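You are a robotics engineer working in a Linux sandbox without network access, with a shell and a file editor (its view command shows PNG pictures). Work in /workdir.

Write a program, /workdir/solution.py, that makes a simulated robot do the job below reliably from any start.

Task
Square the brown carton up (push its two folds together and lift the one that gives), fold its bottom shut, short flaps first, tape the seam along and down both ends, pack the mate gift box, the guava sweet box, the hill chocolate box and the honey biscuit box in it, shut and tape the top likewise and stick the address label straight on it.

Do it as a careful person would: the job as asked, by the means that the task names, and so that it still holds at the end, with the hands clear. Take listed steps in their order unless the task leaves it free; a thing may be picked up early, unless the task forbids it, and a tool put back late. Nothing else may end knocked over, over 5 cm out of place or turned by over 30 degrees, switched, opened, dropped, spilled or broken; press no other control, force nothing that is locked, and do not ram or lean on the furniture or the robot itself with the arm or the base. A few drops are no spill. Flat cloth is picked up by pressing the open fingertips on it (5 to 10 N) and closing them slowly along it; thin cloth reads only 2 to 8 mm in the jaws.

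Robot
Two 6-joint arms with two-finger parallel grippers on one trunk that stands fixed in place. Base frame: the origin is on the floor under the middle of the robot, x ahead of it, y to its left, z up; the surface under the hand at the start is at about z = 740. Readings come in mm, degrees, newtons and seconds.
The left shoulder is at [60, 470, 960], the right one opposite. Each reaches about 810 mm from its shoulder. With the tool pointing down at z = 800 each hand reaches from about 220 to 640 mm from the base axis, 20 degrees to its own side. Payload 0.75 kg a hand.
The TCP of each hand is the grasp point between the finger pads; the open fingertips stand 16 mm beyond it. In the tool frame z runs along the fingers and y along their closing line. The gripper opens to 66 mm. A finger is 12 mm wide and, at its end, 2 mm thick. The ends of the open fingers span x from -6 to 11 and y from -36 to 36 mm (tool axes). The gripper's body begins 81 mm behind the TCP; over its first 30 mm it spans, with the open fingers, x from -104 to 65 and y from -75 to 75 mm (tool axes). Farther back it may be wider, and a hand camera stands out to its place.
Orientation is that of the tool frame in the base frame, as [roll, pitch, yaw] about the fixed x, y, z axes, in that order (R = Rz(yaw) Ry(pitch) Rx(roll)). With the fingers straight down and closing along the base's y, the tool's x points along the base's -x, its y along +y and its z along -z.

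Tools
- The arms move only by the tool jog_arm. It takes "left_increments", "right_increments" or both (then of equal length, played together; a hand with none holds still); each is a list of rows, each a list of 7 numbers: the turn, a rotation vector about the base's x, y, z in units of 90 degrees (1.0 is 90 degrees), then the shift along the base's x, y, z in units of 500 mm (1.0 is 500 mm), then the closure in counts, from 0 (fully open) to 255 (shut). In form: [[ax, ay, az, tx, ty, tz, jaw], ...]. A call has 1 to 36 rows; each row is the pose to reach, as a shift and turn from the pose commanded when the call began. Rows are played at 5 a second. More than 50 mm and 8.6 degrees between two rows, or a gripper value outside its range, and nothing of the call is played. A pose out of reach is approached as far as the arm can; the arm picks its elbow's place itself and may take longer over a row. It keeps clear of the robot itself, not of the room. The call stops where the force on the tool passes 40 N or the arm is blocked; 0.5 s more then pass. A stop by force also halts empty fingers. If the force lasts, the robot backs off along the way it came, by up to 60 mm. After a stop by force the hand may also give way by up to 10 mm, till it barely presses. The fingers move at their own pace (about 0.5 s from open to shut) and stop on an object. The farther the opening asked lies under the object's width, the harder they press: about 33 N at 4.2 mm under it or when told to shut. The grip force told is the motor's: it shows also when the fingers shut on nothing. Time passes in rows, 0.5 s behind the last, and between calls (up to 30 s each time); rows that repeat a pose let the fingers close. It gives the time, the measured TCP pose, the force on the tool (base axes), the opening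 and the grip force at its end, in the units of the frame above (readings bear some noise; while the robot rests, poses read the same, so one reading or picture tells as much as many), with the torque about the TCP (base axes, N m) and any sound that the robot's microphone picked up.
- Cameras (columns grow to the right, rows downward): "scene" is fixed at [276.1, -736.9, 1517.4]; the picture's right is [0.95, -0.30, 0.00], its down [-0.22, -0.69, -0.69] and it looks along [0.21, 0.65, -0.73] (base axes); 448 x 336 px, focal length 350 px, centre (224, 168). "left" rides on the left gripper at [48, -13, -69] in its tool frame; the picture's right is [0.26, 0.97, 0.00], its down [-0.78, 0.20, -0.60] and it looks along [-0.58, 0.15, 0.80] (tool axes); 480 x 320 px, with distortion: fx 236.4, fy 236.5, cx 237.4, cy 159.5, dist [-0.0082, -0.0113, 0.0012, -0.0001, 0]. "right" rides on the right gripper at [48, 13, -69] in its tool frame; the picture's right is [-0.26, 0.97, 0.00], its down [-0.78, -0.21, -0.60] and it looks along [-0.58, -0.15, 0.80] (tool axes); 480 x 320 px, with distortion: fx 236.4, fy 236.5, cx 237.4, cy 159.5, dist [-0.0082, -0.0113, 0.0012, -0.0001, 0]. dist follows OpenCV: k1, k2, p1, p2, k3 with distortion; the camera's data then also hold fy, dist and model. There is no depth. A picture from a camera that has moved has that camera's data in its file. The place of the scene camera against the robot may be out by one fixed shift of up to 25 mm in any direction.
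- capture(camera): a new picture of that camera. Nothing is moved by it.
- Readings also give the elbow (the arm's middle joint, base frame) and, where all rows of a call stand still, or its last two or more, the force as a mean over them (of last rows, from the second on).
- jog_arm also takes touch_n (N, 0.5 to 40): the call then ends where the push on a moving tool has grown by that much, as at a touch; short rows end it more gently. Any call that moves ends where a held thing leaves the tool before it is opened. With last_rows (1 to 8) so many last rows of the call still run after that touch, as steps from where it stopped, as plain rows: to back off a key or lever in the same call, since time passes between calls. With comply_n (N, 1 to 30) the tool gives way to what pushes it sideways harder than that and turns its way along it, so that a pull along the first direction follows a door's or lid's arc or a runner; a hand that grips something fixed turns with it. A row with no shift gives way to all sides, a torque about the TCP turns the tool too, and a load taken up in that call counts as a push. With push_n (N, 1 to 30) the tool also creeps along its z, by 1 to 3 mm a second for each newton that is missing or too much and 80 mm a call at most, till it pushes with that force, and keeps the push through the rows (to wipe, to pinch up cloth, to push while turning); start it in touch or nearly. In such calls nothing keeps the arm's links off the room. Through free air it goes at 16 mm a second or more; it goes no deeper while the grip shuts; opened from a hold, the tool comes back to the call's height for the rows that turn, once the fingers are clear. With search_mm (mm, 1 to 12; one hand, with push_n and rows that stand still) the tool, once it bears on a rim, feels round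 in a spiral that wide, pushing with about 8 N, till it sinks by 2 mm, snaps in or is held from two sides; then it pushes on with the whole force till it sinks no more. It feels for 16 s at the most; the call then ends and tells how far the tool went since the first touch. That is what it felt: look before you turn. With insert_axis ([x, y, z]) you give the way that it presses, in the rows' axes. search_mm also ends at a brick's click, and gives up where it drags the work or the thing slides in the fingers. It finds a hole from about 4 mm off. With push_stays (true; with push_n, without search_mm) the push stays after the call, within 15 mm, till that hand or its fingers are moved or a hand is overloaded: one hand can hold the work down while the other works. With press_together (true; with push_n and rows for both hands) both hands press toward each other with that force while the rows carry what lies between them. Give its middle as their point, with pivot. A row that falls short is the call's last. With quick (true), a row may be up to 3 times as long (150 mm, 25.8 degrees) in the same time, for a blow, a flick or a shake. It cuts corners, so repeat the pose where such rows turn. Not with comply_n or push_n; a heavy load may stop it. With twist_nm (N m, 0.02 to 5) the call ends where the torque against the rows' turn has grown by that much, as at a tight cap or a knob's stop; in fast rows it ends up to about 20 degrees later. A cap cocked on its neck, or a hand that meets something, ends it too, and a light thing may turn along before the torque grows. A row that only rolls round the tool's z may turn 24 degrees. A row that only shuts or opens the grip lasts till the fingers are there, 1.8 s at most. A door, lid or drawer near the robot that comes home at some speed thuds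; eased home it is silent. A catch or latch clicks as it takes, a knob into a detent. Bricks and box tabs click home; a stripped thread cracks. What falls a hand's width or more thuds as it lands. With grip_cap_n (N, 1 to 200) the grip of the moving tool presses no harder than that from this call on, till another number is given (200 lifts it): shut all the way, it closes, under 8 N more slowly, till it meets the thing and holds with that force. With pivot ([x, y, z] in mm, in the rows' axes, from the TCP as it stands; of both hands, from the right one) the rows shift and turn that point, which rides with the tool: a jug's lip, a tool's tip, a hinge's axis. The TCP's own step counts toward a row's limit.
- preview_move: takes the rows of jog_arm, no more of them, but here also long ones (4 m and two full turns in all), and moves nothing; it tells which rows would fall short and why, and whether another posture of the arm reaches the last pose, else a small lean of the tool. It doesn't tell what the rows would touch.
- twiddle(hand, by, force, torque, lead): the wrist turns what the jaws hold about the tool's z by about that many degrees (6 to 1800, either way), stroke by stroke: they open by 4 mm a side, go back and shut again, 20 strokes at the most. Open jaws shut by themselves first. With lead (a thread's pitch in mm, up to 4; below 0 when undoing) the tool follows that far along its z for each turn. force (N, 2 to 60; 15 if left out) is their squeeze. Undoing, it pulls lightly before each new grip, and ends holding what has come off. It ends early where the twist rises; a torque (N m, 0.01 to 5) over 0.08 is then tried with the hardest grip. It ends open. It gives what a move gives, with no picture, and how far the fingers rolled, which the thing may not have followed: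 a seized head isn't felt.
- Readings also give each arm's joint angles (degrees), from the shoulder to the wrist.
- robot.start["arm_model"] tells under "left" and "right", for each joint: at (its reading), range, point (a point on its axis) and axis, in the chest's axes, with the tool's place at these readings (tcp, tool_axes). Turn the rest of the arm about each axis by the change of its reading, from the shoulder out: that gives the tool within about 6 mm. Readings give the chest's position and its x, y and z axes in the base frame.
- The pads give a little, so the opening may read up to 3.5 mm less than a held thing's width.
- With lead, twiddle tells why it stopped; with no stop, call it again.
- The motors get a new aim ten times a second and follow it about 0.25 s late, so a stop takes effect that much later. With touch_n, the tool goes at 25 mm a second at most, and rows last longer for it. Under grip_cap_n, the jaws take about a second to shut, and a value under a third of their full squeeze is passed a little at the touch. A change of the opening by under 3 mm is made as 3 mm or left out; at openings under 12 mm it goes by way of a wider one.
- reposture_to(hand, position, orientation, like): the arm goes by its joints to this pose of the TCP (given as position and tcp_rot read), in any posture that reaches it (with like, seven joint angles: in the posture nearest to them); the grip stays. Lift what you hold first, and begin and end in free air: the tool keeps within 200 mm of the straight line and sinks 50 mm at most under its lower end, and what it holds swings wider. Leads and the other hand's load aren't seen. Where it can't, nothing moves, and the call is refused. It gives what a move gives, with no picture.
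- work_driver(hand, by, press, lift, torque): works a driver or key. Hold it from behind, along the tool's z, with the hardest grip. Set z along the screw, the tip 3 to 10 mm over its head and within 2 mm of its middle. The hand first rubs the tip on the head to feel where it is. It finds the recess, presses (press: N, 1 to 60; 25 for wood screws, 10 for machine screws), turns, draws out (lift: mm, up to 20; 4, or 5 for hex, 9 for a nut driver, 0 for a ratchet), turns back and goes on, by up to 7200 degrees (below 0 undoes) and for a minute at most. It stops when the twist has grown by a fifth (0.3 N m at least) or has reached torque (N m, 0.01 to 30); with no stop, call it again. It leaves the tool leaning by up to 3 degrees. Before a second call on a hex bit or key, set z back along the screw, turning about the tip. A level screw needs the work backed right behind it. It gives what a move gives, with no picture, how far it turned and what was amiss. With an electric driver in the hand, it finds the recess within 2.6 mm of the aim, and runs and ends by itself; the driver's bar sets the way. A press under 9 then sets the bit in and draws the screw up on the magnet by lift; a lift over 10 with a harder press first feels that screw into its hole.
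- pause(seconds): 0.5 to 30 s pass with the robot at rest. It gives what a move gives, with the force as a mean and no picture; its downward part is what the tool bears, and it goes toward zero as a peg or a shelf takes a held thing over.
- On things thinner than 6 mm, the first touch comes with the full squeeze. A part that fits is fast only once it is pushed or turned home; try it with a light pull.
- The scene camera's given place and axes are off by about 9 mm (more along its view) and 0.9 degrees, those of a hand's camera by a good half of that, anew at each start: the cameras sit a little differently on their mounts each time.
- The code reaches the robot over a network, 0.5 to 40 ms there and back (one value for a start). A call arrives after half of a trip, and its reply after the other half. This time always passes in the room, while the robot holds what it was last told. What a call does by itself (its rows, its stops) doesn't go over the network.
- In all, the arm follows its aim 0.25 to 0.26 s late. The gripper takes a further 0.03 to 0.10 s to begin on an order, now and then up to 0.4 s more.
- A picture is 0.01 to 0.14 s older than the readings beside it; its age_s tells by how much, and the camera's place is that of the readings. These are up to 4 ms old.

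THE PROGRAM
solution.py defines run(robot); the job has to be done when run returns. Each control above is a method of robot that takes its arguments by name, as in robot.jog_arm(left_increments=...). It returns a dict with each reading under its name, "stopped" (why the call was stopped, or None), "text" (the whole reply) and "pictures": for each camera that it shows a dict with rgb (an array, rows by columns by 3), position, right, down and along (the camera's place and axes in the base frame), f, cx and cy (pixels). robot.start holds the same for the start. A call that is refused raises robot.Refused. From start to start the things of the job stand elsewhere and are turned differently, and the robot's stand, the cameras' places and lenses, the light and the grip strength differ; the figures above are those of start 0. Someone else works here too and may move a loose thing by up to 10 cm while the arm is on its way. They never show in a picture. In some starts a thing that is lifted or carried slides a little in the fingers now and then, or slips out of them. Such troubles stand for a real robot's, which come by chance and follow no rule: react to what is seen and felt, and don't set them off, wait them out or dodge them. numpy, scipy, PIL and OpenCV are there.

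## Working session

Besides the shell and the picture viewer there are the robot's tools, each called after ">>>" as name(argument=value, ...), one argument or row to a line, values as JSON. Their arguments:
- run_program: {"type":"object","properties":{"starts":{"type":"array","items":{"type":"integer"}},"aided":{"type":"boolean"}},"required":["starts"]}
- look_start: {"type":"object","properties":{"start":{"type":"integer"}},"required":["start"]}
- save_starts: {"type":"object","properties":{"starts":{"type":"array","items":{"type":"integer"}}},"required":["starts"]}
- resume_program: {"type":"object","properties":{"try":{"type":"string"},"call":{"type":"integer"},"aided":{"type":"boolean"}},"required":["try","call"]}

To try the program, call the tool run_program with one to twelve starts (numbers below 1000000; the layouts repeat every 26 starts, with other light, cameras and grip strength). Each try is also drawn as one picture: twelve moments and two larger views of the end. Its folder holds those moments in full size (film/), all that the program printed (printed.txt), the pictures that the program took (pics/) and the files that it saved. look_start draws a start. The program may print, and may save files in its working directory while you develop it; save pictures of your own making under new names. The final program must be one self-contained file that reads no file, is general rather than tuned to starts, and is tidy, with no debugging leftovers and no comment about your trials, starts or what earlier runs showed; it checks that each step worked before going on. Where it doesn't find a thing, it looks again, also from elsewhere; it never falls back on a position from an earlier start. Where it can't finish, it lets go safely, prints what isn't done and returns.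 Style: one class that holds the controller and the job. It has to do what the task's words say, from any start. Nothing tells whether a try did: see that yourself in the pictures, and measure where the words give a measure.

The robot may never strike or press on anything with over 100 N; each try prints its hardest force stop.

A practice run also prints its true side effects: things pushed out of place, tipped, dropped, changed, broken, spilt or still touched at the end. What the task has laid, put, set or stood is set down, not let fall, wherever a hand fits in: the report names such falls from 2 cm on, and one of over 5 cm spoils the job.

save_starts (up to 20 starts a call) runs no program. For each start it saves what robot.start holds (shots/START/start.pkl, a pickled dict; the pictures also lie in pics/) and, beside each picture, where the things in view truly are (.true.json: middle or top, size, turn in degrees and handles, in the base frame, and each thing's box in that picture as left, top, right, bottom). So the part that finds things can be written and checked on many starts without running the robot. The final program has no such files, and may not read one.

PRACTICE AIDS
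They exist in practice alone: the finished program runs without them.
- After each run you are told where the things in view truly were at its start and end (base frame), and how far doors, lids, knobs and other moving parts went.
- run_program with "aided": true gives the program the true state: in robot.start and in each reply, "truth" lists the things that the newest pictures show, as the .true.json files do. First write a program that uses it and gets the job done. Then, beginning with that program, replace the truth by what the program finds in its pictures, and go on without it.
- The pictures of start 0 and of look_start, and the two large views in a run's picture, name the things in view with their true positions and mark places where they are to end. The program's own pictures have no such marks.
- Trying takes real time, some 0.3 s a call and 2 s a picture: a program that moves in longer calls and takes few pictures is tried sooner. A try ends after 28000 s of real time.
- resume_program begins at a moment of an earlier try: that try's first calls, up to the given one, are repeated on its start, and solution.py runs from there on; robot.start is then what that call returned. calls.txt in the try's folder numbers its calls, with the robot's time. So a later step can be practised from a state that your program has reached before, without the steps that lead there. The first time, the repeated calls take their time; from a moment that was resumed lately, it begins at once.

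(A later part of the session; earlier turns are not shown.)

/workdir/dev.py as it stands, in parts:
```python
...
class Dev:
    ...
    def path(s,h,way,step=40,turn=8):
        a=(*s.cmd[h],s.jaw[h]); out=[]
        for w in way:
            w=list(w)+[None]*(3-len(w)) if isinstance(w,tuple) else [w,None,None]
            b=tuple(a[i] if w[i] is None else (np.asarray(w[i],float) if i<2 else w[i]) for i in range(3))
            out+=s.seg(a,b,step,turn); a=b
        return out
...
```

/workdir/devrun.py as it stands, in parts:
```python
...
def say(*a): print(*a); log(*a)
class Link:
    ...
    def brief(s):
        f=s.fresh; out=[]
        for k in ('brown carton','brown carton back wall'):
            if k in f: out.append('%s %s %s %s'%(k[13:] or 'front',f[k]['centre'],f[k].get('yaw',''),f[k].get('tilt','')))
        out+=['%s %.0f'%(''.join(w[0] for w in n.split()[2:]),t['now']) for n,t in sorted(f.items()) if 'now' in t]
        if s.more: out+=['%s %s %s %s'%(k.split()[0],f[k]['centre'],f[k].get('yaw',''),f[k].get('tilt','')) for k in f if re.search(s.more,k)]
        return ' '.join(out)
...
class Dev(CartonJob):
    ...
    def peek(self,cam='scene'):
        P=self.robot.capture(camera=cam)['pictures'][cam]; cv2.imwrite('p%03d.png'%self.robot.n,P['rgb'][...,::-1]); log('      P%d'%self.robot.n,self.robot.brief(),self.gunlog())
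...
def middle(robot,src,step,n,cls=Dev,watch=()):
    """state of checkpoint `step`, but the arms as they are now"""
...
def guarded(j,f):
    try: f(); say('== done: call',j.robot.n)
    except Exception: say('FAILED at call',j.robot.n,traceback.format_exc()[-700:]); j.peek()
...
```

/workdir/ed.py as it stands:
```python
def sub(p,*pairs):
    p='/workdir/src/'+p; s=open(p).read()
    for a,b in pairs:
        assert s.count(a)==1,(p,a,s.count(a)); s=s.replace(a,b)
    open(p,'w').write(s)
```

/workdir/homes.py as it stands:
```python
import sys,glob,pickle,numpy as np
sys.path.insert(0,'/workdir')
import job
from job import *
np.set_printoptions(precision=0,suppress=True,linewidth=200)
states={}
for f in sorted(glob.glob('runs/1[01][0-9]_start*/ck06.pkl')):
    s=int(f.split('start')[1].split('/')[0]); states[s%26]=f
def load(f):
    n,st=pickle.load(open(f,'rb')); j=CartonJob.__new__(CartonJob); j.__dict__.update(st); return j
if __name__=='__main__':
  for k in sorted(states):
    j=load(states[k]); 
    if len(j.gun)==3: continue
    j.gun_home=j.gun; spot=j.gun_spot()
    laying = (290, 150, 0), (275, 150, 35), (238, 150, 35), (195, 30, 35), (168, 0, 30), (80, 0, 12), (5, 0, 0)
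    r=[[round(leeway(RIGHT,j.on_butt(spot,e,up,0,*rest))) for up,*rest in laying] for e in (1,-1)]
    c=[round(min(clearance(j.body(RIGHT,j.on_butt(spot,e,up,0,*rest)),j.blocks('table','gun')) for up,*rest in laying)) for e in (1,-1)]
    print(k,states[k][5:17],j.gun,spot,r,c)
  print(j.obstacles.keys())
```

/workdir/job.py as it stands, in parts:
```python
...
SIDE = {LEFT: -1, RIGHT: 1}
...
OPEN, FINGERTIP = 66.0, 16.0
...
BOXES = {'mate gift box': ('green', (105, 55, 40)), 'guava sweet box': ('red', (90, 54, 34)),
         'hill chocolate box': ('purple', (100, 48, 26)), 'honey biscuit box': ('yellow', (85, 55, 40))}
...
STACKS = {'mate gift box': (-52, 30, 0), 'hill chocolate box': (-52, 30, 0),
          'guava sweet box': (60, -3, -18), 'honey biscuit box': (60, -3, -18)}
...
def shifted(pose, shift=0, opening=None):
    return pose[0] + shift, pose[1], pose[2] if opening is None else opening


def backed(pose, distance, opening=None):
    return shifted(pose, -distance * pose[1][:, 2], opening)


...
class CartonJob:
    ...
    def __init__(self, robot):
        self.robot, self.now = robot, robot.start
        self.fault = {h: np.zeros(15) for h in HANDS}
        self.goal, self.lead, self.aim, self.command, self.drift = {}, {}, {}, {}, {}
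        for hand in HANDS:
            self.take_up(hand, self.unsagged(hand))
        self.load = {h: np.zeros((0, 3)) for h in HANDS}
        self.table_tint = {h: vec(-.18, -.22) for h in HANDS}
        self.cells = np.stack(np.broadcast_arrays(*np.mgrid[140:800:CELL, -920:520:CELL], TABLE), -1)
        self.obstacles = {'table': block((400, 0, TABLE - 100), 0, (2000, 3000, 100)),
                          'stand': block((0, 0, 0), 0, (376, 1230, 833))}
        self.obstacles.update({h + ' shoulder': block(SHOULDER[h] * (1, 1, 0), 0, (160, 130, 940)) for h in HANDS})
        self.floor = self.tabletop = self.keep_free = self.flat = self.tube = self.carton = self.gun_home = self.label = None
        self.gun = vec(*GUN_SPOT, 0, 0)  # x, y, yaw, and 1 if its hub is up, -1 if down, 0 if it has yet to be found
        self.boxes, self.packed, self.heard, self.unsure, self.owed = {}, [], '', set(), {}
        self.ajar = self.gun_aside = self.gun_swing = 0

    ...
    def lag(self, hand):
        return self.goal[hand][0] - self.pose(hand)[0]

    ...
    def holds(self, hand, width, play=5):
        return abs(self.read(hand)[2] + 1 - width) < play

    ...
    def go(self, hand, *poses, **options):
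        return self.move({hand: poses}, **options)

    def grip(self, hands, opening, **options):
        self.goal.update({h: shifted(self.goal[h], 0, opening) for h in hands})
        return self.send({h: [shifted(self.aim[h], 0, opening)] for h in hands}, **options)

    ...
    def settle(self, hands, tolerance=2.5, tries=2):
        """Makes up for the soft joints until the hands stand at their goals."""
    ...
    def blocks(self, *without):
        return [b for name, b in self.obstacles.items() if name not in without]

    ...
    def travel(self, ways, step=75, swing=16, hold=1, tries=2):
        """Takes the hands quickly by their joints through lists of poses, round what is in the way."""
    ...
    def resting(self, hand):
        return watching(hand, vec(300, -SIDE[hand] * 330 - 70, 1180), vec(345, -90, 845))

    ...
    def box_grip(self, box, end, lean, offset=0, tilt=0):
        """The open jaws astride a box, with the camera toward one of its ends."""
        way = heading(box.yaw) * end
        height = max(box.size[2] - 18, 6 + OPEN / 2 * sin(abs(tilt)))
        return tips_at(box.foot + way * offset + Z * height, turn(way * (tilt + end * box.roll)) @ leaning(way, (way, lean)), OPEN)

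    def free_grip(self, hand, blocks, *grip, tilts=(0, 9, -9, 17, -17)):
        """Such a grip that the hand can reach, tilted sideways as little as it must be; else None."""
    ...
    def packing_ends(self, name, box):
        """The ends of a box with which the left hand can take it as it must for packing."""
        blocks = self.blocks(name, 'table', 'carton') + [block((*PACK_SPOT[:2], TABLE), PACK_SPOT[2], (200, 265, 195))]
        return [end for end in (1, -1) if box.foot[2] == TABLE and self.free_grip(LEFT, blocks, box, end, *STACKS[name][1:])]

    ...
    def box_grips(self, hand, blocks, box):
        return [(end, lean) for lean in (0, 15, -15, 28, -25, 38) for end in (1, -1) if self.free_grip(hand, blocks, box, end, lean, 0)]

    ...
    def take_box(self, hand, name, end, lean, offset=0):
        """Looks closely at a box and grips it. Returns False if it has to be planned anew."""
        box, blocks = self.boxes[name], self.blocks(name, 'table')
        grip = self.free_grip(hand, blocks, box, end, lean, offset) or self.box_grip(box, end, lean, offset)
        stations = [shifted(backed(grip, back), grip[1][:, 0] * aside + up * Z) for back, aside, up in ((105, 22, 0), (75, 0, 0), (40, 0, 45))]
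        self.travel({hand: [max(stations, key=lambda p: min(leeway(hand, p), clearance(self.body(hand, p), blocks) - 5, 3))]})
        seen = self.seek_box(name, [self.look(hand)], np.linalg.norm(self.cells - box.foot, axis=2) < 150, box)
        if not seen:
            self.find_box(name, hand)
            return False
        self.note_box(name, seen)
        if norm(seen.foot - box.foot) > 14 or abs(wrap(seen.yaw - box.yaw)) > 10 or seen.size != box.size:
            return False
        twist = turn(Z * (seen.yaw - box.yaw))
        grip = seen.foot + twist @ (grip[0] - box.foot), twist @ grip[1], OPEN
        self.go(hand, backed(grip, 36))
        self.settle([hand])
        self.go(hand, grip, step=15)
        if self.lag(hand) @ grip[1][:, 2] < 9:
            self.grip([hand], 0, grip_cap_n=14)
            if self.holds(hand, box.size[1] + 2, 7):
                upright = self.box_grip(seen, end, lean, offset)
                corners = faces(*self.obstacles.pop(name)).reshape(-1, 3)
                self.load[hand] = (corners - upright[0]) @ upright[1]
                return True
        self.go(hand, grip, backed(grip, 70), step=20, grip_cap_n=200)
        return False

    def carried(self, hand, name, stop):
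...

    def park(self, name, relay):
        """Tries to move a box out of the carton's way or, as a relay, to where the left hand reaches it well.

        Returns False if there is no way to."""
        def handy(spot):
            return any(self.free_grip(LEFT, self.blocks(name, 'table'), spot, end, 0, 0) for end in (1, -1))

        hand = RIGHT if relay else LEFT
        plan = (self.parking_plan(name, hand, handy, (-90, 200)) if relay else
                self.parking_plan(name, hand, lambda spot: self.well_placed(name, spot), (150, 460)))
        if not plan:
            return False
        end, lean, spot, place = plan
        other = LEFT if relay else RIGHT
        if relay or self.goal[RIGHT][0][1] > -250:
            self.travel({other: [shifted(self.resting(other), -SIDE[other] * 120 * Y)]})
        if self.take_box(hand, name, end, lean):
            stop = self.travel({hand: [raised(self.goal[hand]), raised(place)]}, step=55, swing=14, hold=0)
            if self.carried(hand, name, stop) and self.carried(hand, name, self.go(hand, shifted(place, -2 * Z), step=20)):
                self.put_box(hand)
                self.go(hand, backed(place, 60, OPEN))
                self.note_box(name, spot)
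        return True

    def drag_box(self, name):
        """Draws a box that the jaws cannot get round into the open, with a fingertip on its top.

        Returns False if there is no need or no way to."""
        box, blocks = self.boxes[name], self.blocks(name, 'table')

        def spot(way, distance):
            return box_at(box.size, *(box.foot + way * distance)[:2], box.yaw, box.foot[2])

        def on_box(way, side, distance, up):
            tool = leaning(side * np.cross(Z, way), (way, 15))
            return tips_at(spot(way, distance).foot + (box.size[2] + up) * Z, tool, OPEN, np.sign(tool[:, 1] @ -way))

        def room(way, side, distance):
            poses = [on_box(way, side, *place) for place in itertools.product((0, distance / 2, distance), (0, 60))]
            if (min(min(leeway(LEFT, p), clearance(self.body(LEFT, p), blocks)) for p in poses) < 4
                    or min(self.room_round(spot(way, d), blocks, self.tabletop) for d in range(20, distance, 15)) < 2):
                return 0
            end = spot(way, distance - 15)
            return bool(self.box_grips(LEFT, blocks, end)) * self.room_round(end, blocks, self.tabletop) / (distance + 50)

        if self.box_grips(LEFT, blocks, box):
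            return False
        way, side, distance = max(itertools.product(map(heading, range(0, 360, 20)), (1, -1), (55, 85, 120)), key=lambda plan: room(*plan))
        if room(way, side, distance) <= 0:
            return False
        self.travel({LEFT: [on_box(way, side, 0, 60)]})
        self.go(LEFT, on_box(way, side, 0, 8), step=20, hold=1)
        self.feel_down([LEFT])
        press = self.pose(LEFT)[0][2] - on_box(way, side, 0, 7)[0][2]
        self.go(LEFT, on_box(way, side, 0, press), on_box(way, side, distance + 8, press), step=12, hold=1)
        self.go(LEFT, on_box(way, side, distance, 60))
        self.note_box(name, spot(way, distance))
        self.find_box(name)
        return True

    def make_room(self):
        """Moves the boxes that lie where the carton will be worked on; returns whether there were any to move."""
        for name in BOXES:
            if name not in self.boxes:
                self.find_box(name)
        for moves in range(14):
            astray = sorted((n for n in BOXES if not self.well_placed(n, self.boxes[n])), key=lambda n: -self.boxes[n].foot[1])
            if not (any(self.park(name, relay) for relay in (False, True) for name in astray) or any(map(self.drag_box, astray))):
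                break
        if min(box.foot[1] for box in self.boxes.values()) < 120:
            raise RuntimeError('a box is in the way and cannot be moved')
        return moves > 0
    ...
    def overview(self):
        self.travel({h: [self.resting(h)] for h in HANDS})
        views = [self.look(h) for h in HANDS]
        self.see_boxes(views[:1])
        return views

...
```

View /workdir/view/x.png

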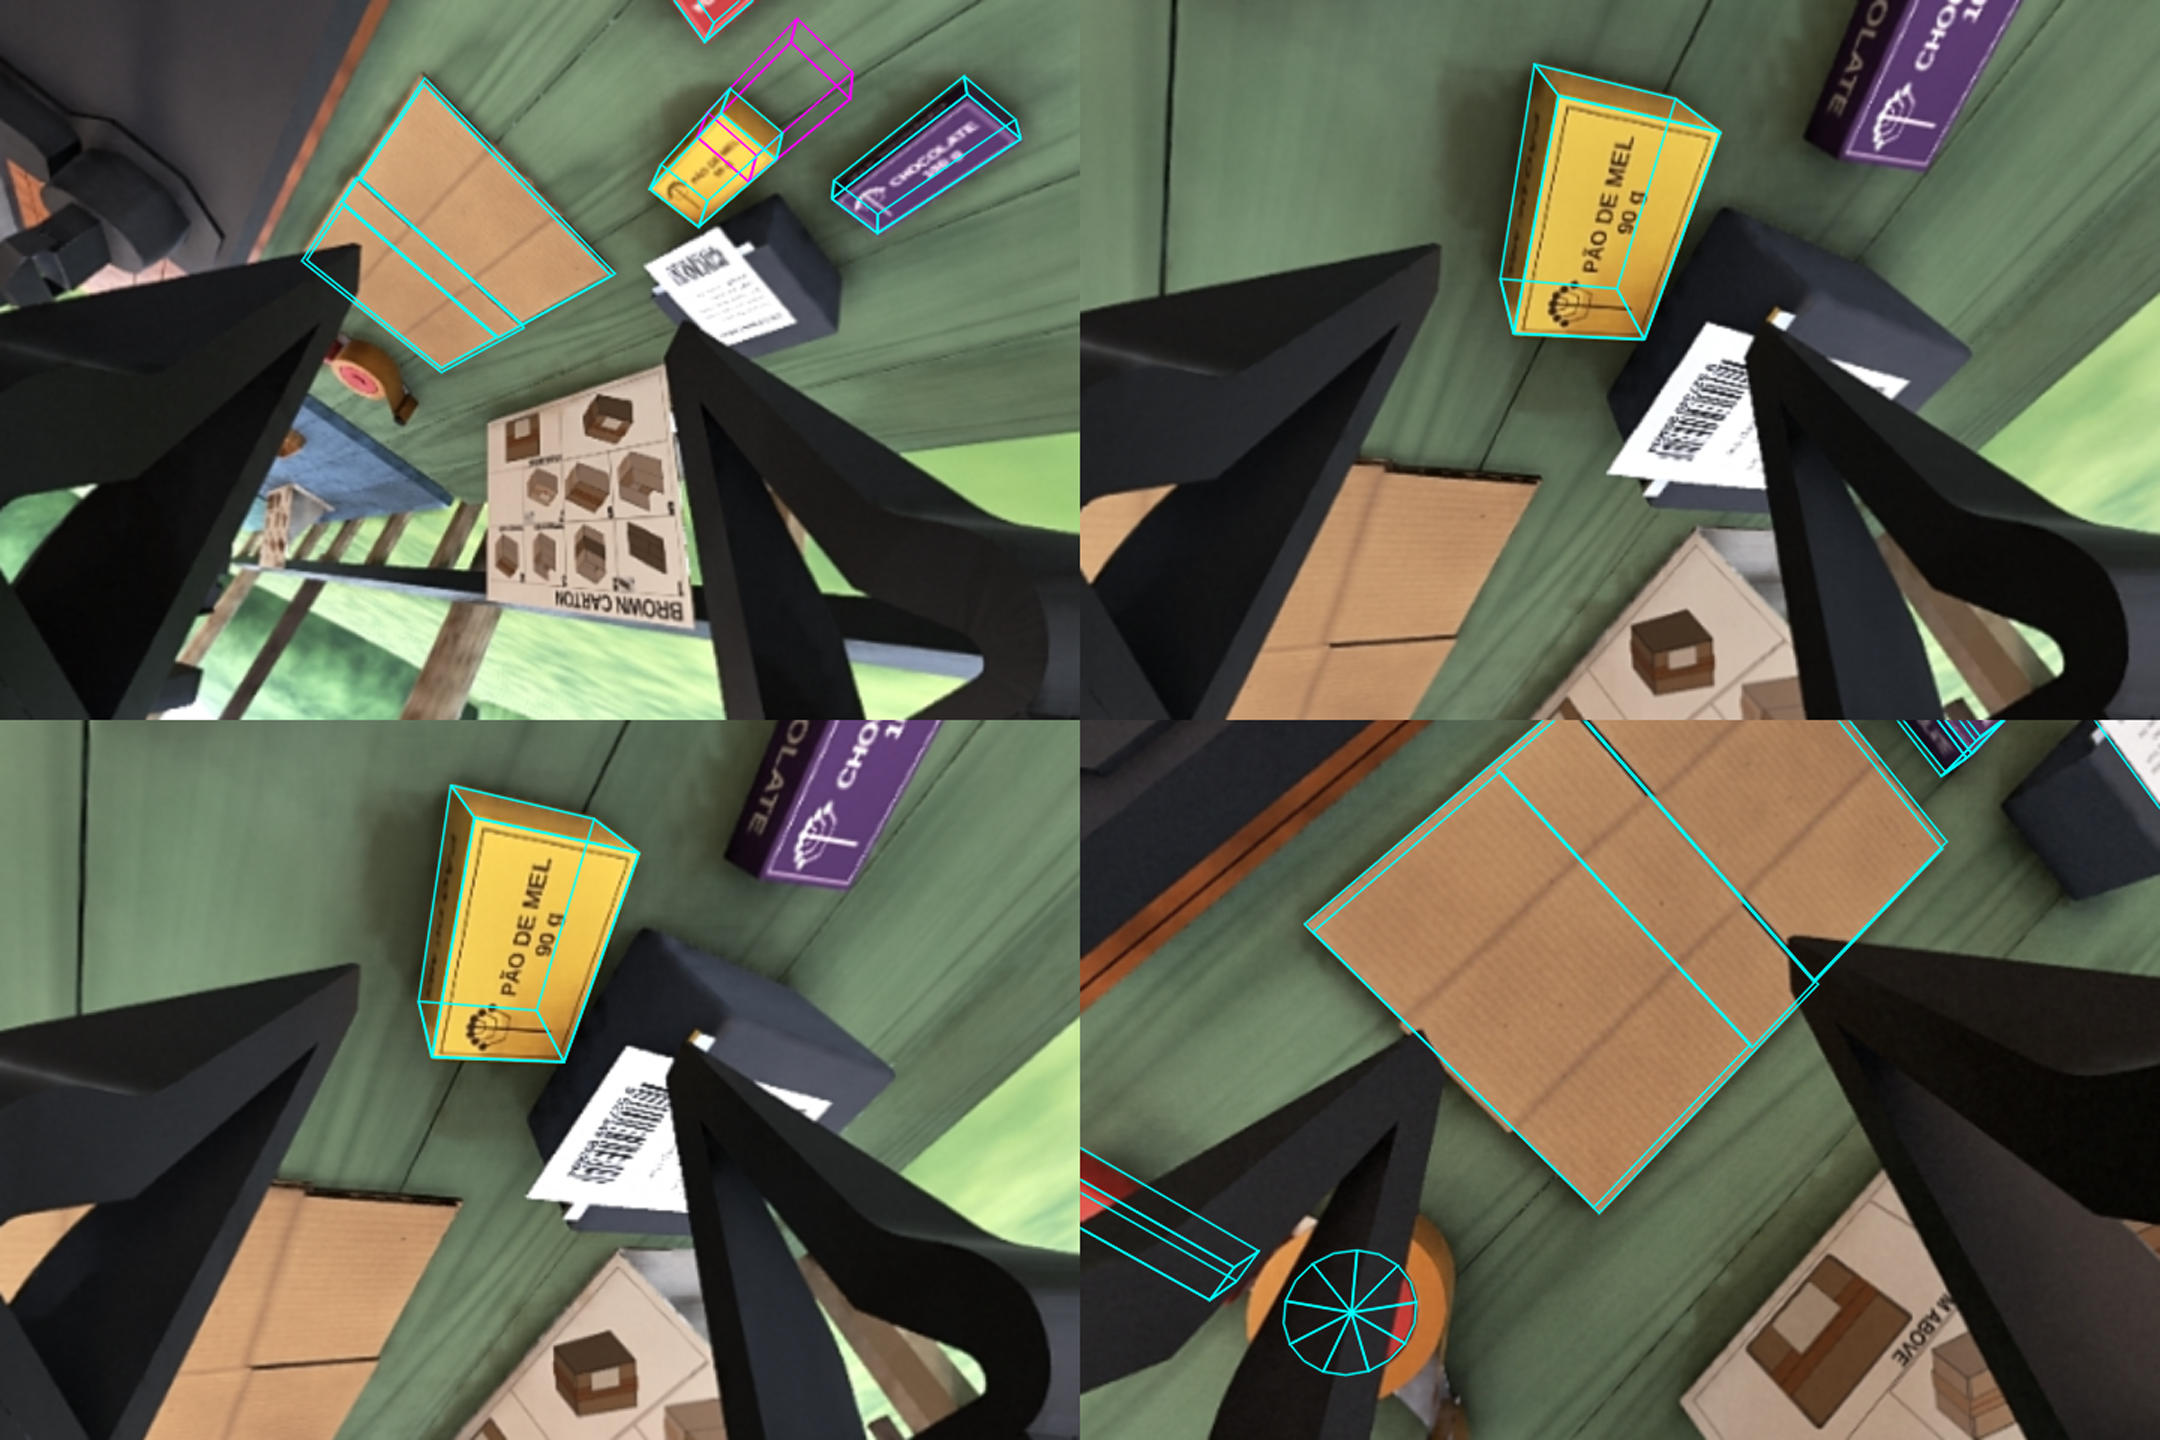

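```bash
cd /workdir && cat > tilts.py <<'E'
import sys,glob; sys.path.insert(0,'/workdir')
from homes import *
from multiprocessing import Pool
st={}
for f in sorted(glob.glob('runs/1[0-3][0-9]_start*/ck01.pkl')):
    s=int(f.split('start')[1].split('/')[0]); st[s%26]=f
def tilt_of(j,hand,name,end,lean,off=0,blocks=None):
    box=j.boxes[name]; blocks=blocks or j.blocks(name,'table')
    for t in (0,9,-9,17,-17):
        if j.free_grip(hand,blocks,box,end,lean,off,tilts=[t]): return t
def one(k):
    j=load(st[k]); out=[]
    j.travel=lambda *a,**k:None; j.go=lambda *a,**k:None; j.put_box=lambda h:None; j.carried=lambda *a:True
    j.__dict__.setdefault('missed',{n:0 for n in BOXES})
    def take(hand,name,end,lean,offset=0):
        out.append((hand[0],name[:4],lean,tilt_of(j,hand,name,end,lean))); return True
    j.take_box=take
    j.feel_down=lambda h:out.append('DRAG'); j.find_box=lambda *a:None
    try: j.make_room()
    except Exception as e: out.append(repr(e))
    pk=[(n[:4],[tilt_of(j,LEFT,n,e,*STACKS[n][1:]) for e in j.packing_ends(n,j.boxes[n])]) for n in BOXES]
    return k,out,pk
if __name__=='__main__':
    with Pool(8) as p:
        for r in p.imap(one,sorted(st)): print(*r,flush=True)
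E
nproc; time python tilts.py
```

```text
2
0 [('l', 'guav', 0, 0), ('l', 'hill', 0, 0), ('l', 'mate', 0, 0)] [('mate', [0]), ('guav', [0]), ('hill', [0, 0]), ('hone', [0])]
1 [('l', 'hill', 0, 0), ('l', 'hone', 0, 0), ('l', 'mate', 0, 17)] [('mate', [0, 0]), ('guav', [0]), ('hill', [0]), ('hone', [0])]
2 [('l', 'hill', 0, 0), ('l', 'guav', 0, 0), ('l', 'mate', 15, 0), ('l', 'hone', 15, 17)] [('mate', [0]), ('guav', [0]), ('hill', [-9]), ('hone', [0, 0])]
3 [('l', 'guav', 0, 0), ('l', 'hone', 0, -17), ('l', 'mate', 15, -9), ('l', 'hill', 28, 17)] [('mate', [0]), ('guav', [0]), ('hill', [0, 0]), ('hone', [0])]
4 [('l', 'hone', 0, 0), ('l', 'guav', 0, 0), ('l', 'hill', 0, -17), ('l', 'mate', 0, 0)] [('mate', [0, 0]), ('guav', [0]), ('hill', [9]), ('hone', [0])]
5 [('l', 'hill', 0, 0), ('l', 'mate', 0, -9)] [('mate', [0, -9]), ('guav', [0, 0]), ('hill', [0]), ('hone', [0, 0])]
6 [('l', 'guav', 0, 0), ('l', 'hill', 0, -9), ('l', 'mate', 0, 0)] [('mate', [0, 0]), ('guav', [0]), ('hill', [0]), ('hone', [0])]
7 [('l', 'hone', 0, 0), ('l', 'hill', 15, -9), ('l', 'mate', 0, 0)] [('mate', [0]), ('guav', [0, 0]), ('hill', [0, 0]), ('hone', [0])]
8 [('l', 'guav', 0, 0), ('l', 'hone', 0, -9), ('l', 'mate', 15, -17), ('r', 'hill', 0, 0), ('l', 'hill', 0, -17)] [('mate', [0]), ('guav', [0]), ('hill', [0, 9]), ('hone', [0])]
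9 [('l', 'hone', 0, 0), ('l', 'hill', 0, 0), ('l', 'mate', 0, 0)] [('mate', [0, 0]), ('guav', [0, 0]), ('hill', [0, -17]), ('hone', [0])]
10 [('l', 'hone', 0, 0), ('l', 'mate', 0, 0), ('r', 'hill', 15, -17), ('l', 'hill', 0, 0)] [('mate', [0, -9]), ('guav', [0, 0]), ('hill', [0, 0]), ('hone', [0])]
11 [('l', 'hill', 0, 0), ('l', 'mate', 0, 0)] [('mate', [0, 0]), ('guav', [0, 0]), ('hill', [0]), ('hone', [0, 0])]
12 [('l', 'mate', 0, 0)] [('mate', [0, 0]), ('guav', [0, 0]), ('hill', [0]), ('hone', [0, 0])]
13 [('l', 'mate', 0, 0)] [('mate', [0, 0]), ('guav', [0, 0]), ('hill', [0]), ('hone', [0, 0])]
14 [('l', 'guav', 0, 0), ('l', 'hill', 0, 0), ('l', 'mate', 0, 0)] [('mate', [0, 0]), ('guav', [0]), ('hill', [-9, 9]), ('hone', [0, 0])]
15 [('l', 'hone', 0, 0), ('l', 'hill', 15, 9), ('l', 'mate', 0, 0)] [('mate', [0, 0]), ('guav', [9, 0]), ('hill', [0]), ('hone', [0])]
16 [('l', 'hill', 0, 0)] [('mate', [0]), ('guav', [0, 0]), ('hill', [0]), ('hone', [0, -9])]
17 [('l', 'guav', 0, 0), ('l', 'hill', 0, -9), ('l', 'mate', 0, 0)] [('mate', [0, 0]), ('guav', [0]), ('hill', [0]), ('hone', [0, 0])]
18 [('l', 'hone', 15, 0), ('l', 'hill', 0, 0), ('l', 'mate', 0, 0)] [('mate', [0]), ('guav', [0]), ('hill', [0, 0]), ('hone', [0])]
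19 [('l', 'hill', 0, 0), ('l', 'mate', 0, 0), ('l', 'hone', 0, 17), ('l', 'guav', 0, 0)] [('mate', [0]), ('guav', [0, 0]), ('hill', [0]), ('hone', [0])]multiprocessing.pool.RemoteTraceback: 
"""
Traceback (most recent call last):
  File "/workdir/tilts.py", line 21, in one
    pk=[(n[:4],[tilt_of(j,LEFT,n,e,*STACKS[n][1:]) for e in j.packing_ends(n,j.boxes[n])]) for n in BOXES]
                                                            ~~~~~~~~~~~~~~^^^^^^^^^^^^^^
  File "/workdir/job.py", line 892, in packing_ends
    return [end for end in (1, -1) if box.foot[2] == TABLE and self.free_grip(LEFT, blocks, box, end, *STACKS[name][1:])]
                                                               ~~~~~~~~~~~~~~^^^^^^^^^^^^^^^^^^^^^^^^^^^^^^^^^^^^^^^^^^^
  File "/workdir/job.py", line 883, in free_grip
    pose = self.box_grip(*grip, tilt)
  File "/workdir/job.py", line 878, in box_grip
    return tips_at(box.foot + way * offset + Z * height, turn(way * (tilt + end * box.roll)) @ leaning(way, (way, lean)), OPEN)
                                                                                  ^^^^^^^^
AttributeError: 'types.SimpleNamespace' object has no attribute 'roll'
"""

The above exception was the direct cause of the following exception:

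Traceback (most recent call last):
  File "/workdir/tilts.py", line 25, in <module>
    for r in p.imap(one,sorted(st)): print(*r,flush=True)
             ~~~~~~^^^^^^^^^^^^^^^^
AttributeError: 'types.SimpleNamespace' object has no attribute 'roll'

real	0m6.717s
user	0m12.757s
sys	0m0.148s
```

```bash
cd /workdir && cat > /tmp/e1.py <<'E'
from ed import sub
sub('d_start.py',
("""        self.go(hand, backed(grip, 36))
        self.settle([hand])
        self.go(hand, grip, step=15)
        if self.lag(hand) @ grip[1][:, 2] < 9:
            self.grip([hand], 0, grip_cap_n=14)
            if self.holds(hand, box.size[1] + 2, 7):
                upright = self.box_grip(seen, end, lean, offset)
                corners""",
"""        upright = self.box_grip(seen, end, lean, offset)
        self.go(hand, shifted(grip, -36 * upright[1][:, 2]))
        self.settle([hand])
        if not self.go(hand, grip, step=15) and self.lag(hand) @ grip[1][:, 2] < 9:
            self.grip([hand], 0, grip_cap_n=14)
            if self.holds(hand, box.size[1] + 2, 7):
                corners"""),
("""        self.go(hand, grip, backed(grip, 70), step=20, grip_cap_n=200)
        return False
""",
"""        self.go(hand, *(backed(self.goal[hand], back, OPEN) for back in (0, 70)), step=20, grip_cap_n=200)
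        self.missed ^= {name}
        if name not in self.missed:  # the second miss
            self.drag_box(name)
        return False
"""),
("""        other = LEFT if relay else RIGHT
        if relay or self.goal[RIGHT][0][1] > -250:
            self.travel({other: [shifted(self.resting(other), -SIDE[other] * 120 * Y)]})
""", """        self.give_way(LEFT if relay else RIGHT)
"""),
("""    def park(self, name, relay):
""", """    def give_way(self, hand):
        if hand == LEFT or self.goal[RIGHT][0][1] > -250:
            self.travel({hand: [shifted(self.resting(hand), -SIDE[hand] * 120 * Y)]})

    def park(self, name, relay):
"""),
("""Returns False if there is no need or no way to.""", """Returns False if there is no way to."""),
("""        if self.box_grips(LEFT, blocks, box):
            return False
        way, side""", """        way, side"""),
("""        self.travel({LEFT: [on_box(way, side, 0, 60)]})
""", """        self.give_way(RIGHT)
        self.travel({LEFT: [on_box(way, side, 0, 60)]})
"""),
("""            if not (any(self.park(name, relay) for relay in (False, True) for name in astray) or any(map(self.drag_box, astray))):
""", """            hemmed = (n for n in astray if not self.box_grips(LEFT, self.blocks(n, 'table'), self.boxes[n]))
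            if not (any(self.park(name, relay) for relay in (False, True) for name in astray) or any(map(self.drag_box, hemmed))):
"""))
sub('b_move.py',
("""        self.boxes, self.packed, self.heard, self.unsure, self.owed = {}, [], '', set(), {}
""", """        self.boxes, self.packed, self.missed = {}, [], set()
        self.heard, self.unsure, self.owed = '', set(), {}
"""))
E
PYTHONPATH=. python /tmp/e1.py && sh build.sh && grep -n "def backed" -A3 src/a_head.py && grep -n "def shifted" -A3 src/a_head.py && cat devrun.py | head -120; cat stage_all.py; grep -n "drag_box" job.py
```

```text
117:def backed(pose, distance, opening=None):
118-    return shifted(pose, -distance * pose[1][:, 2], opening)
119-
120-
113:def shifted(pose, shift=0, opening=None):
114-    return pose[0] + shift, pose[1], pose[2] if opening is None else opening
115-
116-
"""development wrapper: logging, checkpoints, resume"""
import sys,os,time,pickle,glob,traceback,re
sys.path.insert(0,'/workdir')
import numpy as np, cv2
import job
from job import *
np.set_printoptions(precision=1,suppress=True,linewidth=220)
LOG=open('log.txt','w'); REC=open('rec.pkl','wb')
def log(*a): print(*a,file=LOG,flush=True)
def say(*a): print(*a); log(*a)
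class Link:
    more=None
    def __init__(s,robot,n=0): s.r=robot; s.start=robot.start; s.Refused=robot.Refused; s.n=n; s.truth={}; s.wall={}; s.fresh={}; s.note(robot.start)
    def note(s,r):
        s.fresh={t['name']:t for t in r.get('truth') or []}; s.truth.update(s.fresh)
    def __getattr__(s,name):
        def call(**kw):
            t=time.time(); r=getattr(s.r,name)(**kw); s.n+=1; s.wall[name]=s.wall.get(name,0)+time.time()-t; s.note(r); return r
        return call
    def brief(s):
        f=s.fresh; out=[]
        for k in ('brown carton','brown carton back wall'):
            if k in f: out.append('%s %s %s %s'%(k[13:] or 'front',f[k]['centre'],f[k].get('yaw',''),f[k].get('tilt','')))
        out+=['%s %.0f'%(''.join(w[0] for w in n.split()[2:]),t['now']) for n,t in sorted(f.items()) if 'now' in t]
        if s.more: out+=['%s %s %s %s'%(k.split()[0],f[k]['centre'],f[k].get('yaw',''),f[k].get('tilt','')) for k in f if re.search(s.more,k)]
        return ' '.join(out)
def where():
    return '>'.join('%s:%d'%(f.name,f.lineno) for f in traceback.extract_stack() if f.filename.endswith('job.py') and f.name not in('go','move','grip','send','run'))[-60:]
class Dev(CartonJob):
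    watch=()
    def send(self,rows,**o):
        r=super().send(rows,**o); w=where()
        extra=[l for l in self.now['text'].split('\n') if not l.startswith(('left_','right_','chest','time_s','left joints','right joints','stops so far','truth'))]
        log('#%d t%.0f %s rows %d'%(self.robot.n,self.now['time_s'],w,max(map(len,rows.values()))),*['| %s tips %s lag %s F %s w %.1f q %s'%(h[0],self.tips(h),self.lag(h),self.force(h),self.read(h)[2],self.joints(h).round().astype(int)) for h in rows],[e[:150] for e in extra] or '')
        if any(re.search(k,w) for k in self.watch): self.peek()
        elif self.robot.fresh and not w.startswith(('survey','make_room')): log('      T',self.robot.brief(),self.gunlog())
        for h in rows: pickle.dump((h,self.robot.n,self.command[h],self.joints(h),self.now[h+'_force'],self.now[h+'_moment'],r),REC); REC.flush()
        return r
    def peek(self,cam='scene'):
        P=self.robot.capture(camera=cam)['pictures'][cam]; cv2.imwrite('p%03d.png'%self.robot.n,P['rgb'][...,::-1]); log('      P%d'%self.robot.n,self.robot.brief(),self.gunlog())
    def gunlog(self):
        T=self.robot.truth; g=self.robot.fresh.get('red tape gun')
        if not g or not len(self.load[RIGHT]) or self.gun_home is None or self.carton is None: return ''
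        F=self.pose(RIGHT)[1]@GUN_SAG.T; o=self.pose(RIGHT)[0]-F@GUN_GRIP; gy=F[:,1]; gc=vec(*g['centre'])
        for _ in range(4): gx=unit(gc-vec(*g['handles'][0])-17*gy); gy=unit(gy-gx*(gx@gy))
        b=heading(self.carton.place[2]+wrap(T['brown carton']['yaw']+90-self.carton.place[2],180)); a=np.cross(Z,b); c=(vec(*T['brown carton']['centre'])+vec(*T['brown carton back wall']['centre']))/2; c[2]=self.carton.rim+2
        B=np.array([a,b,Z]); tilt=lambda x:yaw_of((-x@a,-x[2]))
        return 'roller %s tilt %.0f skew %s read %s %.0f'%(B@(gc+141.5*gx-50.5*gy-c),tilt(gx),57.3*(B@np.cross(gx,gy))[::2],B@(o+F@ROLLER-c),tilt(F[:,0]))
    def taped(self,view,a,b):
        r=super().taped(view,a,b); log('   taped %.2f'%r,view.n); return r
    def sight_gun(self,f):
        r=super().sight_gun(f); log('   sighted: aim aside %.0f carton aside %.0f swing was %.1f'%(*r,self.gun_swing)); return r
    def roll(self,*a,**k):
        r=super().roll(*a,**k)
        if self.gunwatch or 'red tape gun' not in self.robot.fresh: self.peek('right')
        log('      M %.2f w %.1f ff %.0f'%(vec(*self.now['right_moment'])@self.frame()[2],self.read(RIGHT)[2],self.now['right_finger_force'])); return r
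    gunwatch=False
    def view_of(self,hand,shot,joints,pose):
        pickle.dump(dict(hand=hand,shot=shot,joints=joints,pose=pose,truth=self.robot.fresh,fault=self.fault,tint=dict(self.table_tint)),open('v%03d.pkl'%self.robot.n,'wb'))
        v=super().view_of(hand,shot,joints,pose); v.n=self.robot.n; log('#%d look'%v.n,hand,where(),self.robot.brief()); return v
    def fit(self,views,model,guess,*a,**k):
        r=super().fit(views,model,guess,*a,**k); log('   fit',where(),vec(*guess),'->',r[0],'sd',r[1],'agree %.2f'%r[2])
        for v in views:
            if not hasattr(v,'im'): v.im=cv2.resize(np.uint8(v.rgb[...,::-1]),None,fx=1.5,fy=1.5)
            if len(views)>2 and (len(guess)<7 and k.get('calibrate') or len(guess)==4): continue
            for c,F in model(r[0]): cv2.polylines(v.im,[np.int32(np.clip(q*1.5+.25,-3000,3000)*8) for q in self.project(v,F)],True,(255,255,0) if r[2]>.6 else (255,0,255),1,cv2.LINE_AA,3)
            cv2.imwrite('f%03d.png'%v.n,v.im)
        return r
def startno(): return int(os.getcwd().split('start')[-1])
def main(robot,src=None,first=0,last=99,watch=(),cls=Dev,extra=None,skip=()):
    """src: run whose checkpoint before step `first` is taken up"""
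    link=Link(robot); j=cls(link); j.watch=watch
    if src is not None:
        n,state=pickle.load(open(glob.glob('/workdir/runs/%03d_start%d/ck%02d.pkl'%(src,startno(),first))[0],'rb')); j.__dict__.update(state); link.n=n; j.watch=watch
        if len(j.gun)==3: j.gun=np.r_[j.gun,1]; j.obstacles['stand']=block((0,0,0),0,(376,1230,833))
    t0=time.time(); steps=j.plan()
    def check(k):
        pickle.dump((link.n,{a:b for a,b in j.__dict__.items() if a!='robot'}|{'now':{a:b for a,b in j.now.items() if a not in('pictures','truth')}}),open('ck%02d.pkl'%k,'wb'))
    try:
        for k in range(first,min(last+1,len(steps))):
            if k in skip: continue
            check(k); link.more={1:'box',2:'box',8:'box',12:'address'}.get(k); say('== step %d %s: call %d, sim %.0f, wall %.0f'%(k,steps[k][0],link.n,j.now['time_s'],time.time()-t0)); steps[k][1]()
        check(k+1); say('== end: call %d, sim %.0f, wall %.0f'%(link.n,j.now['time_s'],time.time()-t0),{a:round(b) for a,b in link.wall.items()})
        if extra: extra(j)
    except Exception as e:
        say('FAILED at call',link.n,traceback.format_exc()[-700:]); j.peek()
    return j
def middle(robot,src,step,n,cls=Dev,watch=()):
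    """state of checkpoint `step`, but the arms as they are now"""
    link=Link(robot,n); j=cls(link)
    state=pickle.load(open(glob.glob('/workdir/runs/%03d_start%d/ck%02d.pkl'%(src,startno(),step))[0],'rb'))[1]
    j.__dict__.update({k:v for k,v in state.items() if k not in('now','goal','lead','aim','command','drift','owed','unsure','load')}); j.watch=watch
    if len(j.gun)==3: j.gun=np.r_[j.gun,1]; j.obstacles['stand']=block((0,0,0),0,(376,1230,833))
    for h in HANDS: j.take_up(h,j.command[h])
    j.unsure=set(HANDS)
    return j
def guarded(j,f):
    try: f(); say('== done: call',j.robot.n)
    except Exception: say('FAILED at call',j.robot.n,traceback.format_exc()[-700:]); j.peek()
def injaw(j):
    """handle point and butt of the gun in tool axes, and the gun's angle there"""
    g=j.robot.fresh.get('red tape gun')
    if not g: j.peek('right'); g=j.robot.fresh.get('red tape gun')
    if not g: return 'unseen'
    p,R,w=j.pose(RIGHT); c=(vec(*g['centre'])-p)@R; h=(vec(*g['handles'][0])-p)@R; d=c-h
    return 'handle %s centre %s ang %.0f w %.1f ff %.0f g(tool) %s'%(h,c,yaw_of((d[2],-d[0])),w,j.now['right_finger_force'],-10*R[2])
import sys; sys.path.insert(0,"/workdir")
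from devrun import *
def run(robot):
    main(robot)
961:            self.drag_box(name)
1004:    def drag_box(self, name):
1047:            if not (any(self.park(name, relay) for relay in (False, True) for name in astray) or any(map(self.drag_box, hemmed))):
1872:            if not (self.park(name, False) or self.drag_box(name)):
```

```bash
cd /workdir && cat > solution.py <<'E'
import sys; sys.path.insert(0,"/workdir")
from devrun import *
def run(robot):
    j=middle(robot,130,2,42); j.missed=set(); j.robot.more='box|address'
    def f():
        j.overview(); j.make_room(); j.peek('left'); say(j.robot.brief())
    guarded(j,f)
E
```

```text
(no output)
```

>>> resume_program(
  try="130_start110",
  call=42,
  aided=true,
)

```text
start 110: the program ran to its end; ended at 90 s after 33 calls; force stops 1, the hardest at 44 N; side effects: none; picture: runs/131_start110/film.png
truly, at the start (base frame, mm): brown carton middle [370.0, -215.0, 742.0], turned -90.0 degrees; mate gift box middle [280.0, -25.0, 760.0], turned 0.0 degrees; brown carton inside top [325.0, -215.0, 828.0], turned -90.0 degrees; guava sweet box middle [307.0, 71.0, 757.0], turned -127.0 degrees; hill chocolate box middle [415.0, -25.0, 753.0], turned 0.0 degrees; honey biscuit box middle [456.0, 152.0, 760.0], turned 101.0 degrees; address label middle [540.0, 30.0, 815.0], turned -90.0 degrees; brown carton back wall middle [370.0, -385.0, 752.0], turned to 178.0 degrees (shut 90.0, open 0.0); brown carton back bottom flap middle [276.0, -385.0, 752.0], turned to 0.0 degrees (shut 90.0, open 0.0); brown carton back top flap middle [464.0, -385.0, 752.0], turned to 0.0 degrees (shut 90.0, open 0.0); brown carton left wall middle [370.0, -180.0, 749.0], turned to 2.0 degrees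 (shut 90.0, open 0.0); brown carton front bottom flap middle [276.0, -215.0, 742.0], turned to 0.0 degrees (shut 90.0, open 0.0); brown carton front top flap middle [464.0, -215.0, 742.0], turned to 0.0 degrees (shut 90.0, open 0.0); brown carton left bottom flap middle [280.0, -180.0, 749.0], turned to 0.0 degrees (shut 90.0, open 0.0); brown carton left top flap middle [460.0, -180.0, 749.0], turned to 0.0 degrees (shut 90.0, open 0.0); label feeder middle [566.0, 30.0, 777.0], turned -90.0 degrees
truly, at the end (base frame, mm): brown carton middle [370.0, -215.0, 742.0], turned -90.0 degrees; mate gift box middle [350.0, 302.0, 760.0], turned 90.0 degrees; brown carton inside top [325.0, -215.0, 828.0], turned -90.0 degrees; guava sweet box middle [349.0, 167.0, 757.0], turned -90.0 degrees; hill chocolate box middle [544.0, 181.0, 753.0], turned 105.0 degrees; honey biscuit box middle [443.0, 152.0, 760.0], turned 90.0 degrees; address label middle [540.0, 30.0, 815.0], turned -90.0 degrees; label feeder middle [566.0, 30.0, 777.0], turned -90.0 degrees; brown carton left top flap middle [460.0, -180.0, 749.0], turned to 0.0 degrees (shut 90.0, open 0.0); brown carton left wall middle [370.0, -180.0, 749.0], turned to 2.0 degrees (shut 90.0, open 0.0); brown carton back wall middle [370.0, -385.0, 752.0], turned to 178.0 degrees (shut 90.0, open 0.0); brown carton front top flap middle [464.0, -215.0, 742.0], turned to 0.0 degrees (shut 90.0, open 0.0); brown carton back bottom flap middle [276.0, -385.0, 752.0], turned to 0.0 degrees (shut 90.0, open 0.0); brown carton left bottom flap middle [280.0, -180.0, 749.0], turned to 0.0 degrees (shut 90.0, open 0.0); brown carton back top flap middle [464.0, -385.0, 752.0], turned to 0.0 degrees (shut 90.0, open 0.0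); brown carton front bottom flap middle [276.0, -215.0, 742.0], turned to 0.0 degrees (shut 90.0, open 0.0)
truly, parts that move: brown carton back wall turns from 90 (shut) to 0 (open) degrees: 178 at the start, 178 to 178 on the way, 178 at the end; brown carton back bottom flap turns from 90 (shut) to 0 (open) degrees: 0 at the start, 0 to 0 on the way, 0 at the end; brown carton back top flap turns from 90 (shut) to 0 (open) degrees: 0 at the start, 0 to 0 on the way, 0 at the end; brown carton left wall turns from 90 (shut) to 0 (open) degrees: 2 at the start, 2 to 2 on the way, 2 at the end; brown carton front bottom flap turns from 90 (shut) to 0 (open) degrees: 0 at the start, 0 to 0 on the way, 0 at the end; brown carton front top flap turns from 90 (shut) to 0 (open) degrees: 0 at the start, 0 to 0 on the way, 0 at the end; brown carton left bottom flap turns from 90 (shut) to 0 (open) degrees: 0 at the start, 0 to 0 on the way, 0 at the end; brown carton left top flap turns from 90 (shut) to 0 (open) degrees: 0 at the start, 0 to 0 on the way, 0 at the end
front [370.0, -215.0, 742.0] -90.0 0 back wall [370.0, -385.0, 752.0]   bbf 0 btf 0 bw 178 fbf 0 ftf 0 lbf 0 ltf 0 lw 2 mate [350.0, 302.0, 760.0] 90.0 0 guava [349.0, 167.0, 757.0] -90.0 0 hill [544.0, 181.0, 753.0] 105.0 0 honey [443.0, 152.0, 760.0] 90.0 0 address [540.0, 30.0, 815.0] -90.0 0
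== done: call 75
```

```bash
cd /workdir; grep -v '^ *T ' runs/131_start110/log.txt | grep -v '^   fit' | cut -c1-300 | sed 's/front \[.*mate/ ... mate/' | head -50
```

```text
#43 t56 overview:1055>travel:540 rows 8 | l tips [ 332.7  186.2 1120.6] lag [-5.9  2.4 -3. ] F [-0.2  0.4 -4.2] w 65.5 q [ 33  -2  83  26  86 -26] | r tips [ 327.3 -335.2 1108.7] lag [0.1 0.4 3. ] F [6.  1.  3.5] w 66.0 q [  8 -10  94  29 100 -40] 
#44 look left overview:1056>look:582  ... mate [350.0, 302.0, 760.0] 90.0 0 guava [349.0, 167.0, 757.0] -90.0 0 hill [544.0, 181.0, 753.0] 105.0 0 honey [455.0, 71.0, 760.0] 102.0 0 add
#45 look right overview:1056>look:582  ... mate [350.0, 302.0, 760.0] 90.0 0 guava [349.0, 167.0, 757.0] -90.0 0 hill [544.0, 181.0, 753.0] 105.0 0 honey [455.0, 71.0, 760.0] 102.0 0 ad
#46 t58 ke_room:1047><genexpr>:1047>park:996>take_box:939>travel:540 rows 6 | l tips [416.8  85.6 864. ] lag [ 1.6 -0.1 -1.6] F [-5.2  7.5  1.3] w 65.5 q [ 53  34  78 -16  60 -17] 
#47 look left make_room:1047><genexpr>:1047>park:996>take_box:940>look:582  ... mate [350.0, 302.0, 760.0] 90.0 0 guava [349.0, 167.0, 757.0] -90.0 0 hill [544.0, 181.0, 753.0] 105.0 0 
#48 t60 make_room:1047><genexpr>:1047>park:996>take_box:950 rows 3 | l tips [450.2  71.6 799.5] lag [ 3.1 -0.4 -1.5] F [-7.8  6.4  1.6] w 65.5 q [ 51  46  69 -16  57 -18] 
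#49 t60 ke_room:1047><genexpr>:1047>park:996>take_box:951>settle:465 rows 1 | l tips [454.   71.2 798.1] lag [-0.7  0.1 -0.1] F [-5.8  7.4  1.2] w 65.5 q [ 51  46  68 -16  57 -18] 
#50 t62 make_room:1047><genexpr>:1047>park:996>take_box:952 rows 3 | l tips [456.9  71.3 795.8] lag [-0.  0.  0.] F [-3.4  3.3  2.6] w 65.5 q [ 51  46  69 -18  56 -15] ['stopped in row 3 (left hand): the force on the tool passed its limit at 44 N (the readings are from after the stop); the commanded
#51 t63 make_room:1047><genexpr>:1047>park:996>take_box:958 rows 5 | l tips [435.2  67.2 857.3] lag [ 0.5 -0.2  5.1] F [ 1.4 -1.2 -4.5] w 65.5 q [ 53  40  69 -17  63 -16] 
#52 t64 ke_room:1047><genexpr>:1047>park:996>take_box:939>travel:540 rows 2 | l tips [416.9  85.3 858.8] lag [1.9 1.1 3.6] F [ 6.6 -7.7 -2.5] w 65.5 q [ 53  34  78 -16  60 -16] 
#53 look left make_room:1047><genexpr>:1047>park:996>take_box:940>look:582  ... mate [350.0, 302.0, 760.0] 90.0 0 guava [349.0, 167.0, 757.0] -90.0 0 hill [544.0, 181.0, 753.0] 105.0 0 
#54 t66 make_room:1047><genexpr>:1047>park:996>take_box:950 rows 3 | l tips [455.   73.3 798.6] lag [-0.9 -2.3 -0.6] F [-6.2  6.9  1.9] w 65.5 q [ 51  46  68 -16  57 -18] 
#55 t67 make_room:1047><genexpr>:1047>park:996>take_box:952 rows 3 | l tips [458.5  71.8 794. ] lag [ -4.1  -0.8 -31.9] F [-15.9  14.   32.4] w 64.6 q [ 51  47  68 -18  56 -16] 
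#56 t68 make_room:1047><genexpr>:1047>park:996>take_box:958 rows 5 | l tips [436.3  67.5 827.8] lag [-2.1 -0.7  1.1] F [ 6.5 -7.3 -2.2] w 65.5 q [ 53  42  70 -17  60 -16] 
#57 t70 genexpr>:1047>park:996>take_box:961>drag_box:1029>travel:540 rows 3 | l tips [431.   51.3 831.1] lag [-1.3 -0.7  0.4] F [-6.7 10.9 -0.2] w 65.5 q [ 54  51  52 -14  77   8] 
#58 t71 room:1047><genexpr>:1047>park:996>take_box:961>drag_box:1030 rows 4 | l tips [431.6  50.4 779.3] lag [-1.8  0.1  0.2] F [ 1.7 -1.3  2. ] w 65.5 q [ 54  55  54 -15  71  10] 
#59 t72 expr>:1047>park:996>take_box:961>drag_box:1031>feel_down:481 rows 2 | l tips [431.6  50.2 776.9] lag [-1.8  0.3 -1.4] F [ 1.1 -0.6  4.5] w 65.5 q [ 54  55  54 -15  70  10] 
#60 t73 expr>:1047>park:996>take_box:961>drag_box:1031>feel_down:481 rows 2 | l tips [431.8  50.1 776.2] lag [-2.   0.4 -4.7] F [-2.2  1.4  7.5] w 65.8 q [ 54  56  54 -15  70  10] 
#61 t75 room:1047><genexpr>:1047>park:996>take_box:961>drag_box:1033 rows 8 | l tips [393.1  15.3 776.4] lag [-11.4  -5.1  -7.2] F [-4.3 11.4  5.2] w 66.0 q [ 60  58  50 -15  74  16] 
#62 t76 room:1047><genexpr>:1047>park:996>take_box:961>drag_box:1034 rows 3 | l tips [390.7  15.7 831. ] lag [-3.1 -0.5  0.4] F [-1.   0.1 -4.2] w 65.5 q [ 60  53  48 -14  80  13] 
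#63 t78 >drag_box:1036>find_box:932>search:867>repose:554>travel:540 rows 5 | l tips [ 355.3  132.9 1054.4] lag [-3.9 -1.8  0.4] F [ 6.  -6.9  3.5] w 65.5 q [49 19 63  1 97 -1] 
#64 look left >take_box:961>drag_box:1036>find_box:932>search:868>look:582  ... mate [350.0, 302.0, 760.0] 90.0 0 guava [349.0, 167.0, 757.0] -90.0 0 hill [544.0, 181.0, 753.0] 105.0 0 
#65 t80 ke_room:1047><genexpr>:1047>park:996>take_box:939>travel:540 rows 4 | l tips [429.8  64.5 866.4] lag [-4.7 -3.3 -0.7] F [-8.2  9.  -0.4] w 65.5 q [ 45  50  46   8  87 -32] 
#66 look left make_room:1047><genexpr>:1047>park:996>take_box:940>look:582  ... mate [350.0, 302.0, 760.0] 90.0 0 guava [349.0, 167.0, 757.0] -90.0 0 hill [544.0, 181.0, 753.0] 105.0 0 
#67 t81 make_room:1047><genexpr>:1047>park:996>take_box:950 rows 3 | l tips [415.7  36.9 799.4] lag [-3.4 -0.9 -1.4] F [-4.5  5.1  1.4] w 65.5 q [ 48  57  45   9  81 -31] 
#68 t82 ke_room:1047><genexpr>:1047>park:996>take_box:951>settle:465 rows 1 | l tips [412.2  36.4 796.7] lag [-0.  -0.4  1.3] F [ 10.9 -12.3  -2.4] w 65.5 q [ 48  57  46   9  80 -31] 
#69 t83 make_room:1047><genexpr>:1047>park:996>take_box:952 rows 3 | l tips [411.4  36.  761.9] lag [ 0.7 -0.1  0.1] F [ 0.8 -0.9  1.5] w 65.5 q [ 48  60  47   9  76 -31] 
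#70 t84 make_room:1047><genexpr>:1047>park:996>take_box:953 rows 1 | l tips [411.6  35.8 760.6] lag [0.6 0.1 1.4] F [ 2.6 -2.4  3.3] w 55.2 q [ 48  60  47   9  76 -31] 
#71 t86 make_room:1047><genexpr>:1047>park:997>travel:540 rows 6 | l tips [437.6 151.6 822.2] lag [-2.6 -1.5 -0.2] F [ 0.5 -1.   1.4] w 55.2 q [ 40  36  80   1  62 -49] 
#72 t88 make_room:1047><genexpr>:1047>park:998 rows 4 | l tips [438.  152.2 760.2] lag [-2.9 -2.2 -0.2] F [0.3 0.3 4.3] w 53.8 q [ 40  43  82   1  54 -49] 
#73 t89 make_room:1047><genexpr>:1047>park:999>put_box:975 rows 1 | l tips [436.9 153.3 758.8] lag [-1.9 -3.3  1.2] F [-2.5  1.6  2. ] w 65.8 q [ 40  43  82   1  54 -49] 
#74 t90 make_room:1047><genexpr>:1047>park:1000 rows 3 | l tips [440.1 152.5 821.8] lag [-5.1 -2.3  0.2] F [ 0.5  0.1 -3.3] w 65.8 q [ 40  37  79   0  62 -49] 
      P75  ... mate [350.0, 302.0, 760.0] 90.0 0 guava [349.0, 167.0, 757.0] -90.0 0 hill [544.0, 181.0, 753.0] 105.0 0 honey [443.0, 152.0, 760.0] 90.0 0 address [540.0, 30.0, 815.0] -
 ... mate [350.0, 302.0, 760.0] 90.0 0 guava [349.0, 167.0, 757.0] -90.0 0 hill [544.0, 181.0, 753.0] 105.0 0 honey [443.0, 152.0, 760.0] 90.0 0 address [540.0, 30.0, 815.0] -90.0 0
== done: call 75
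```

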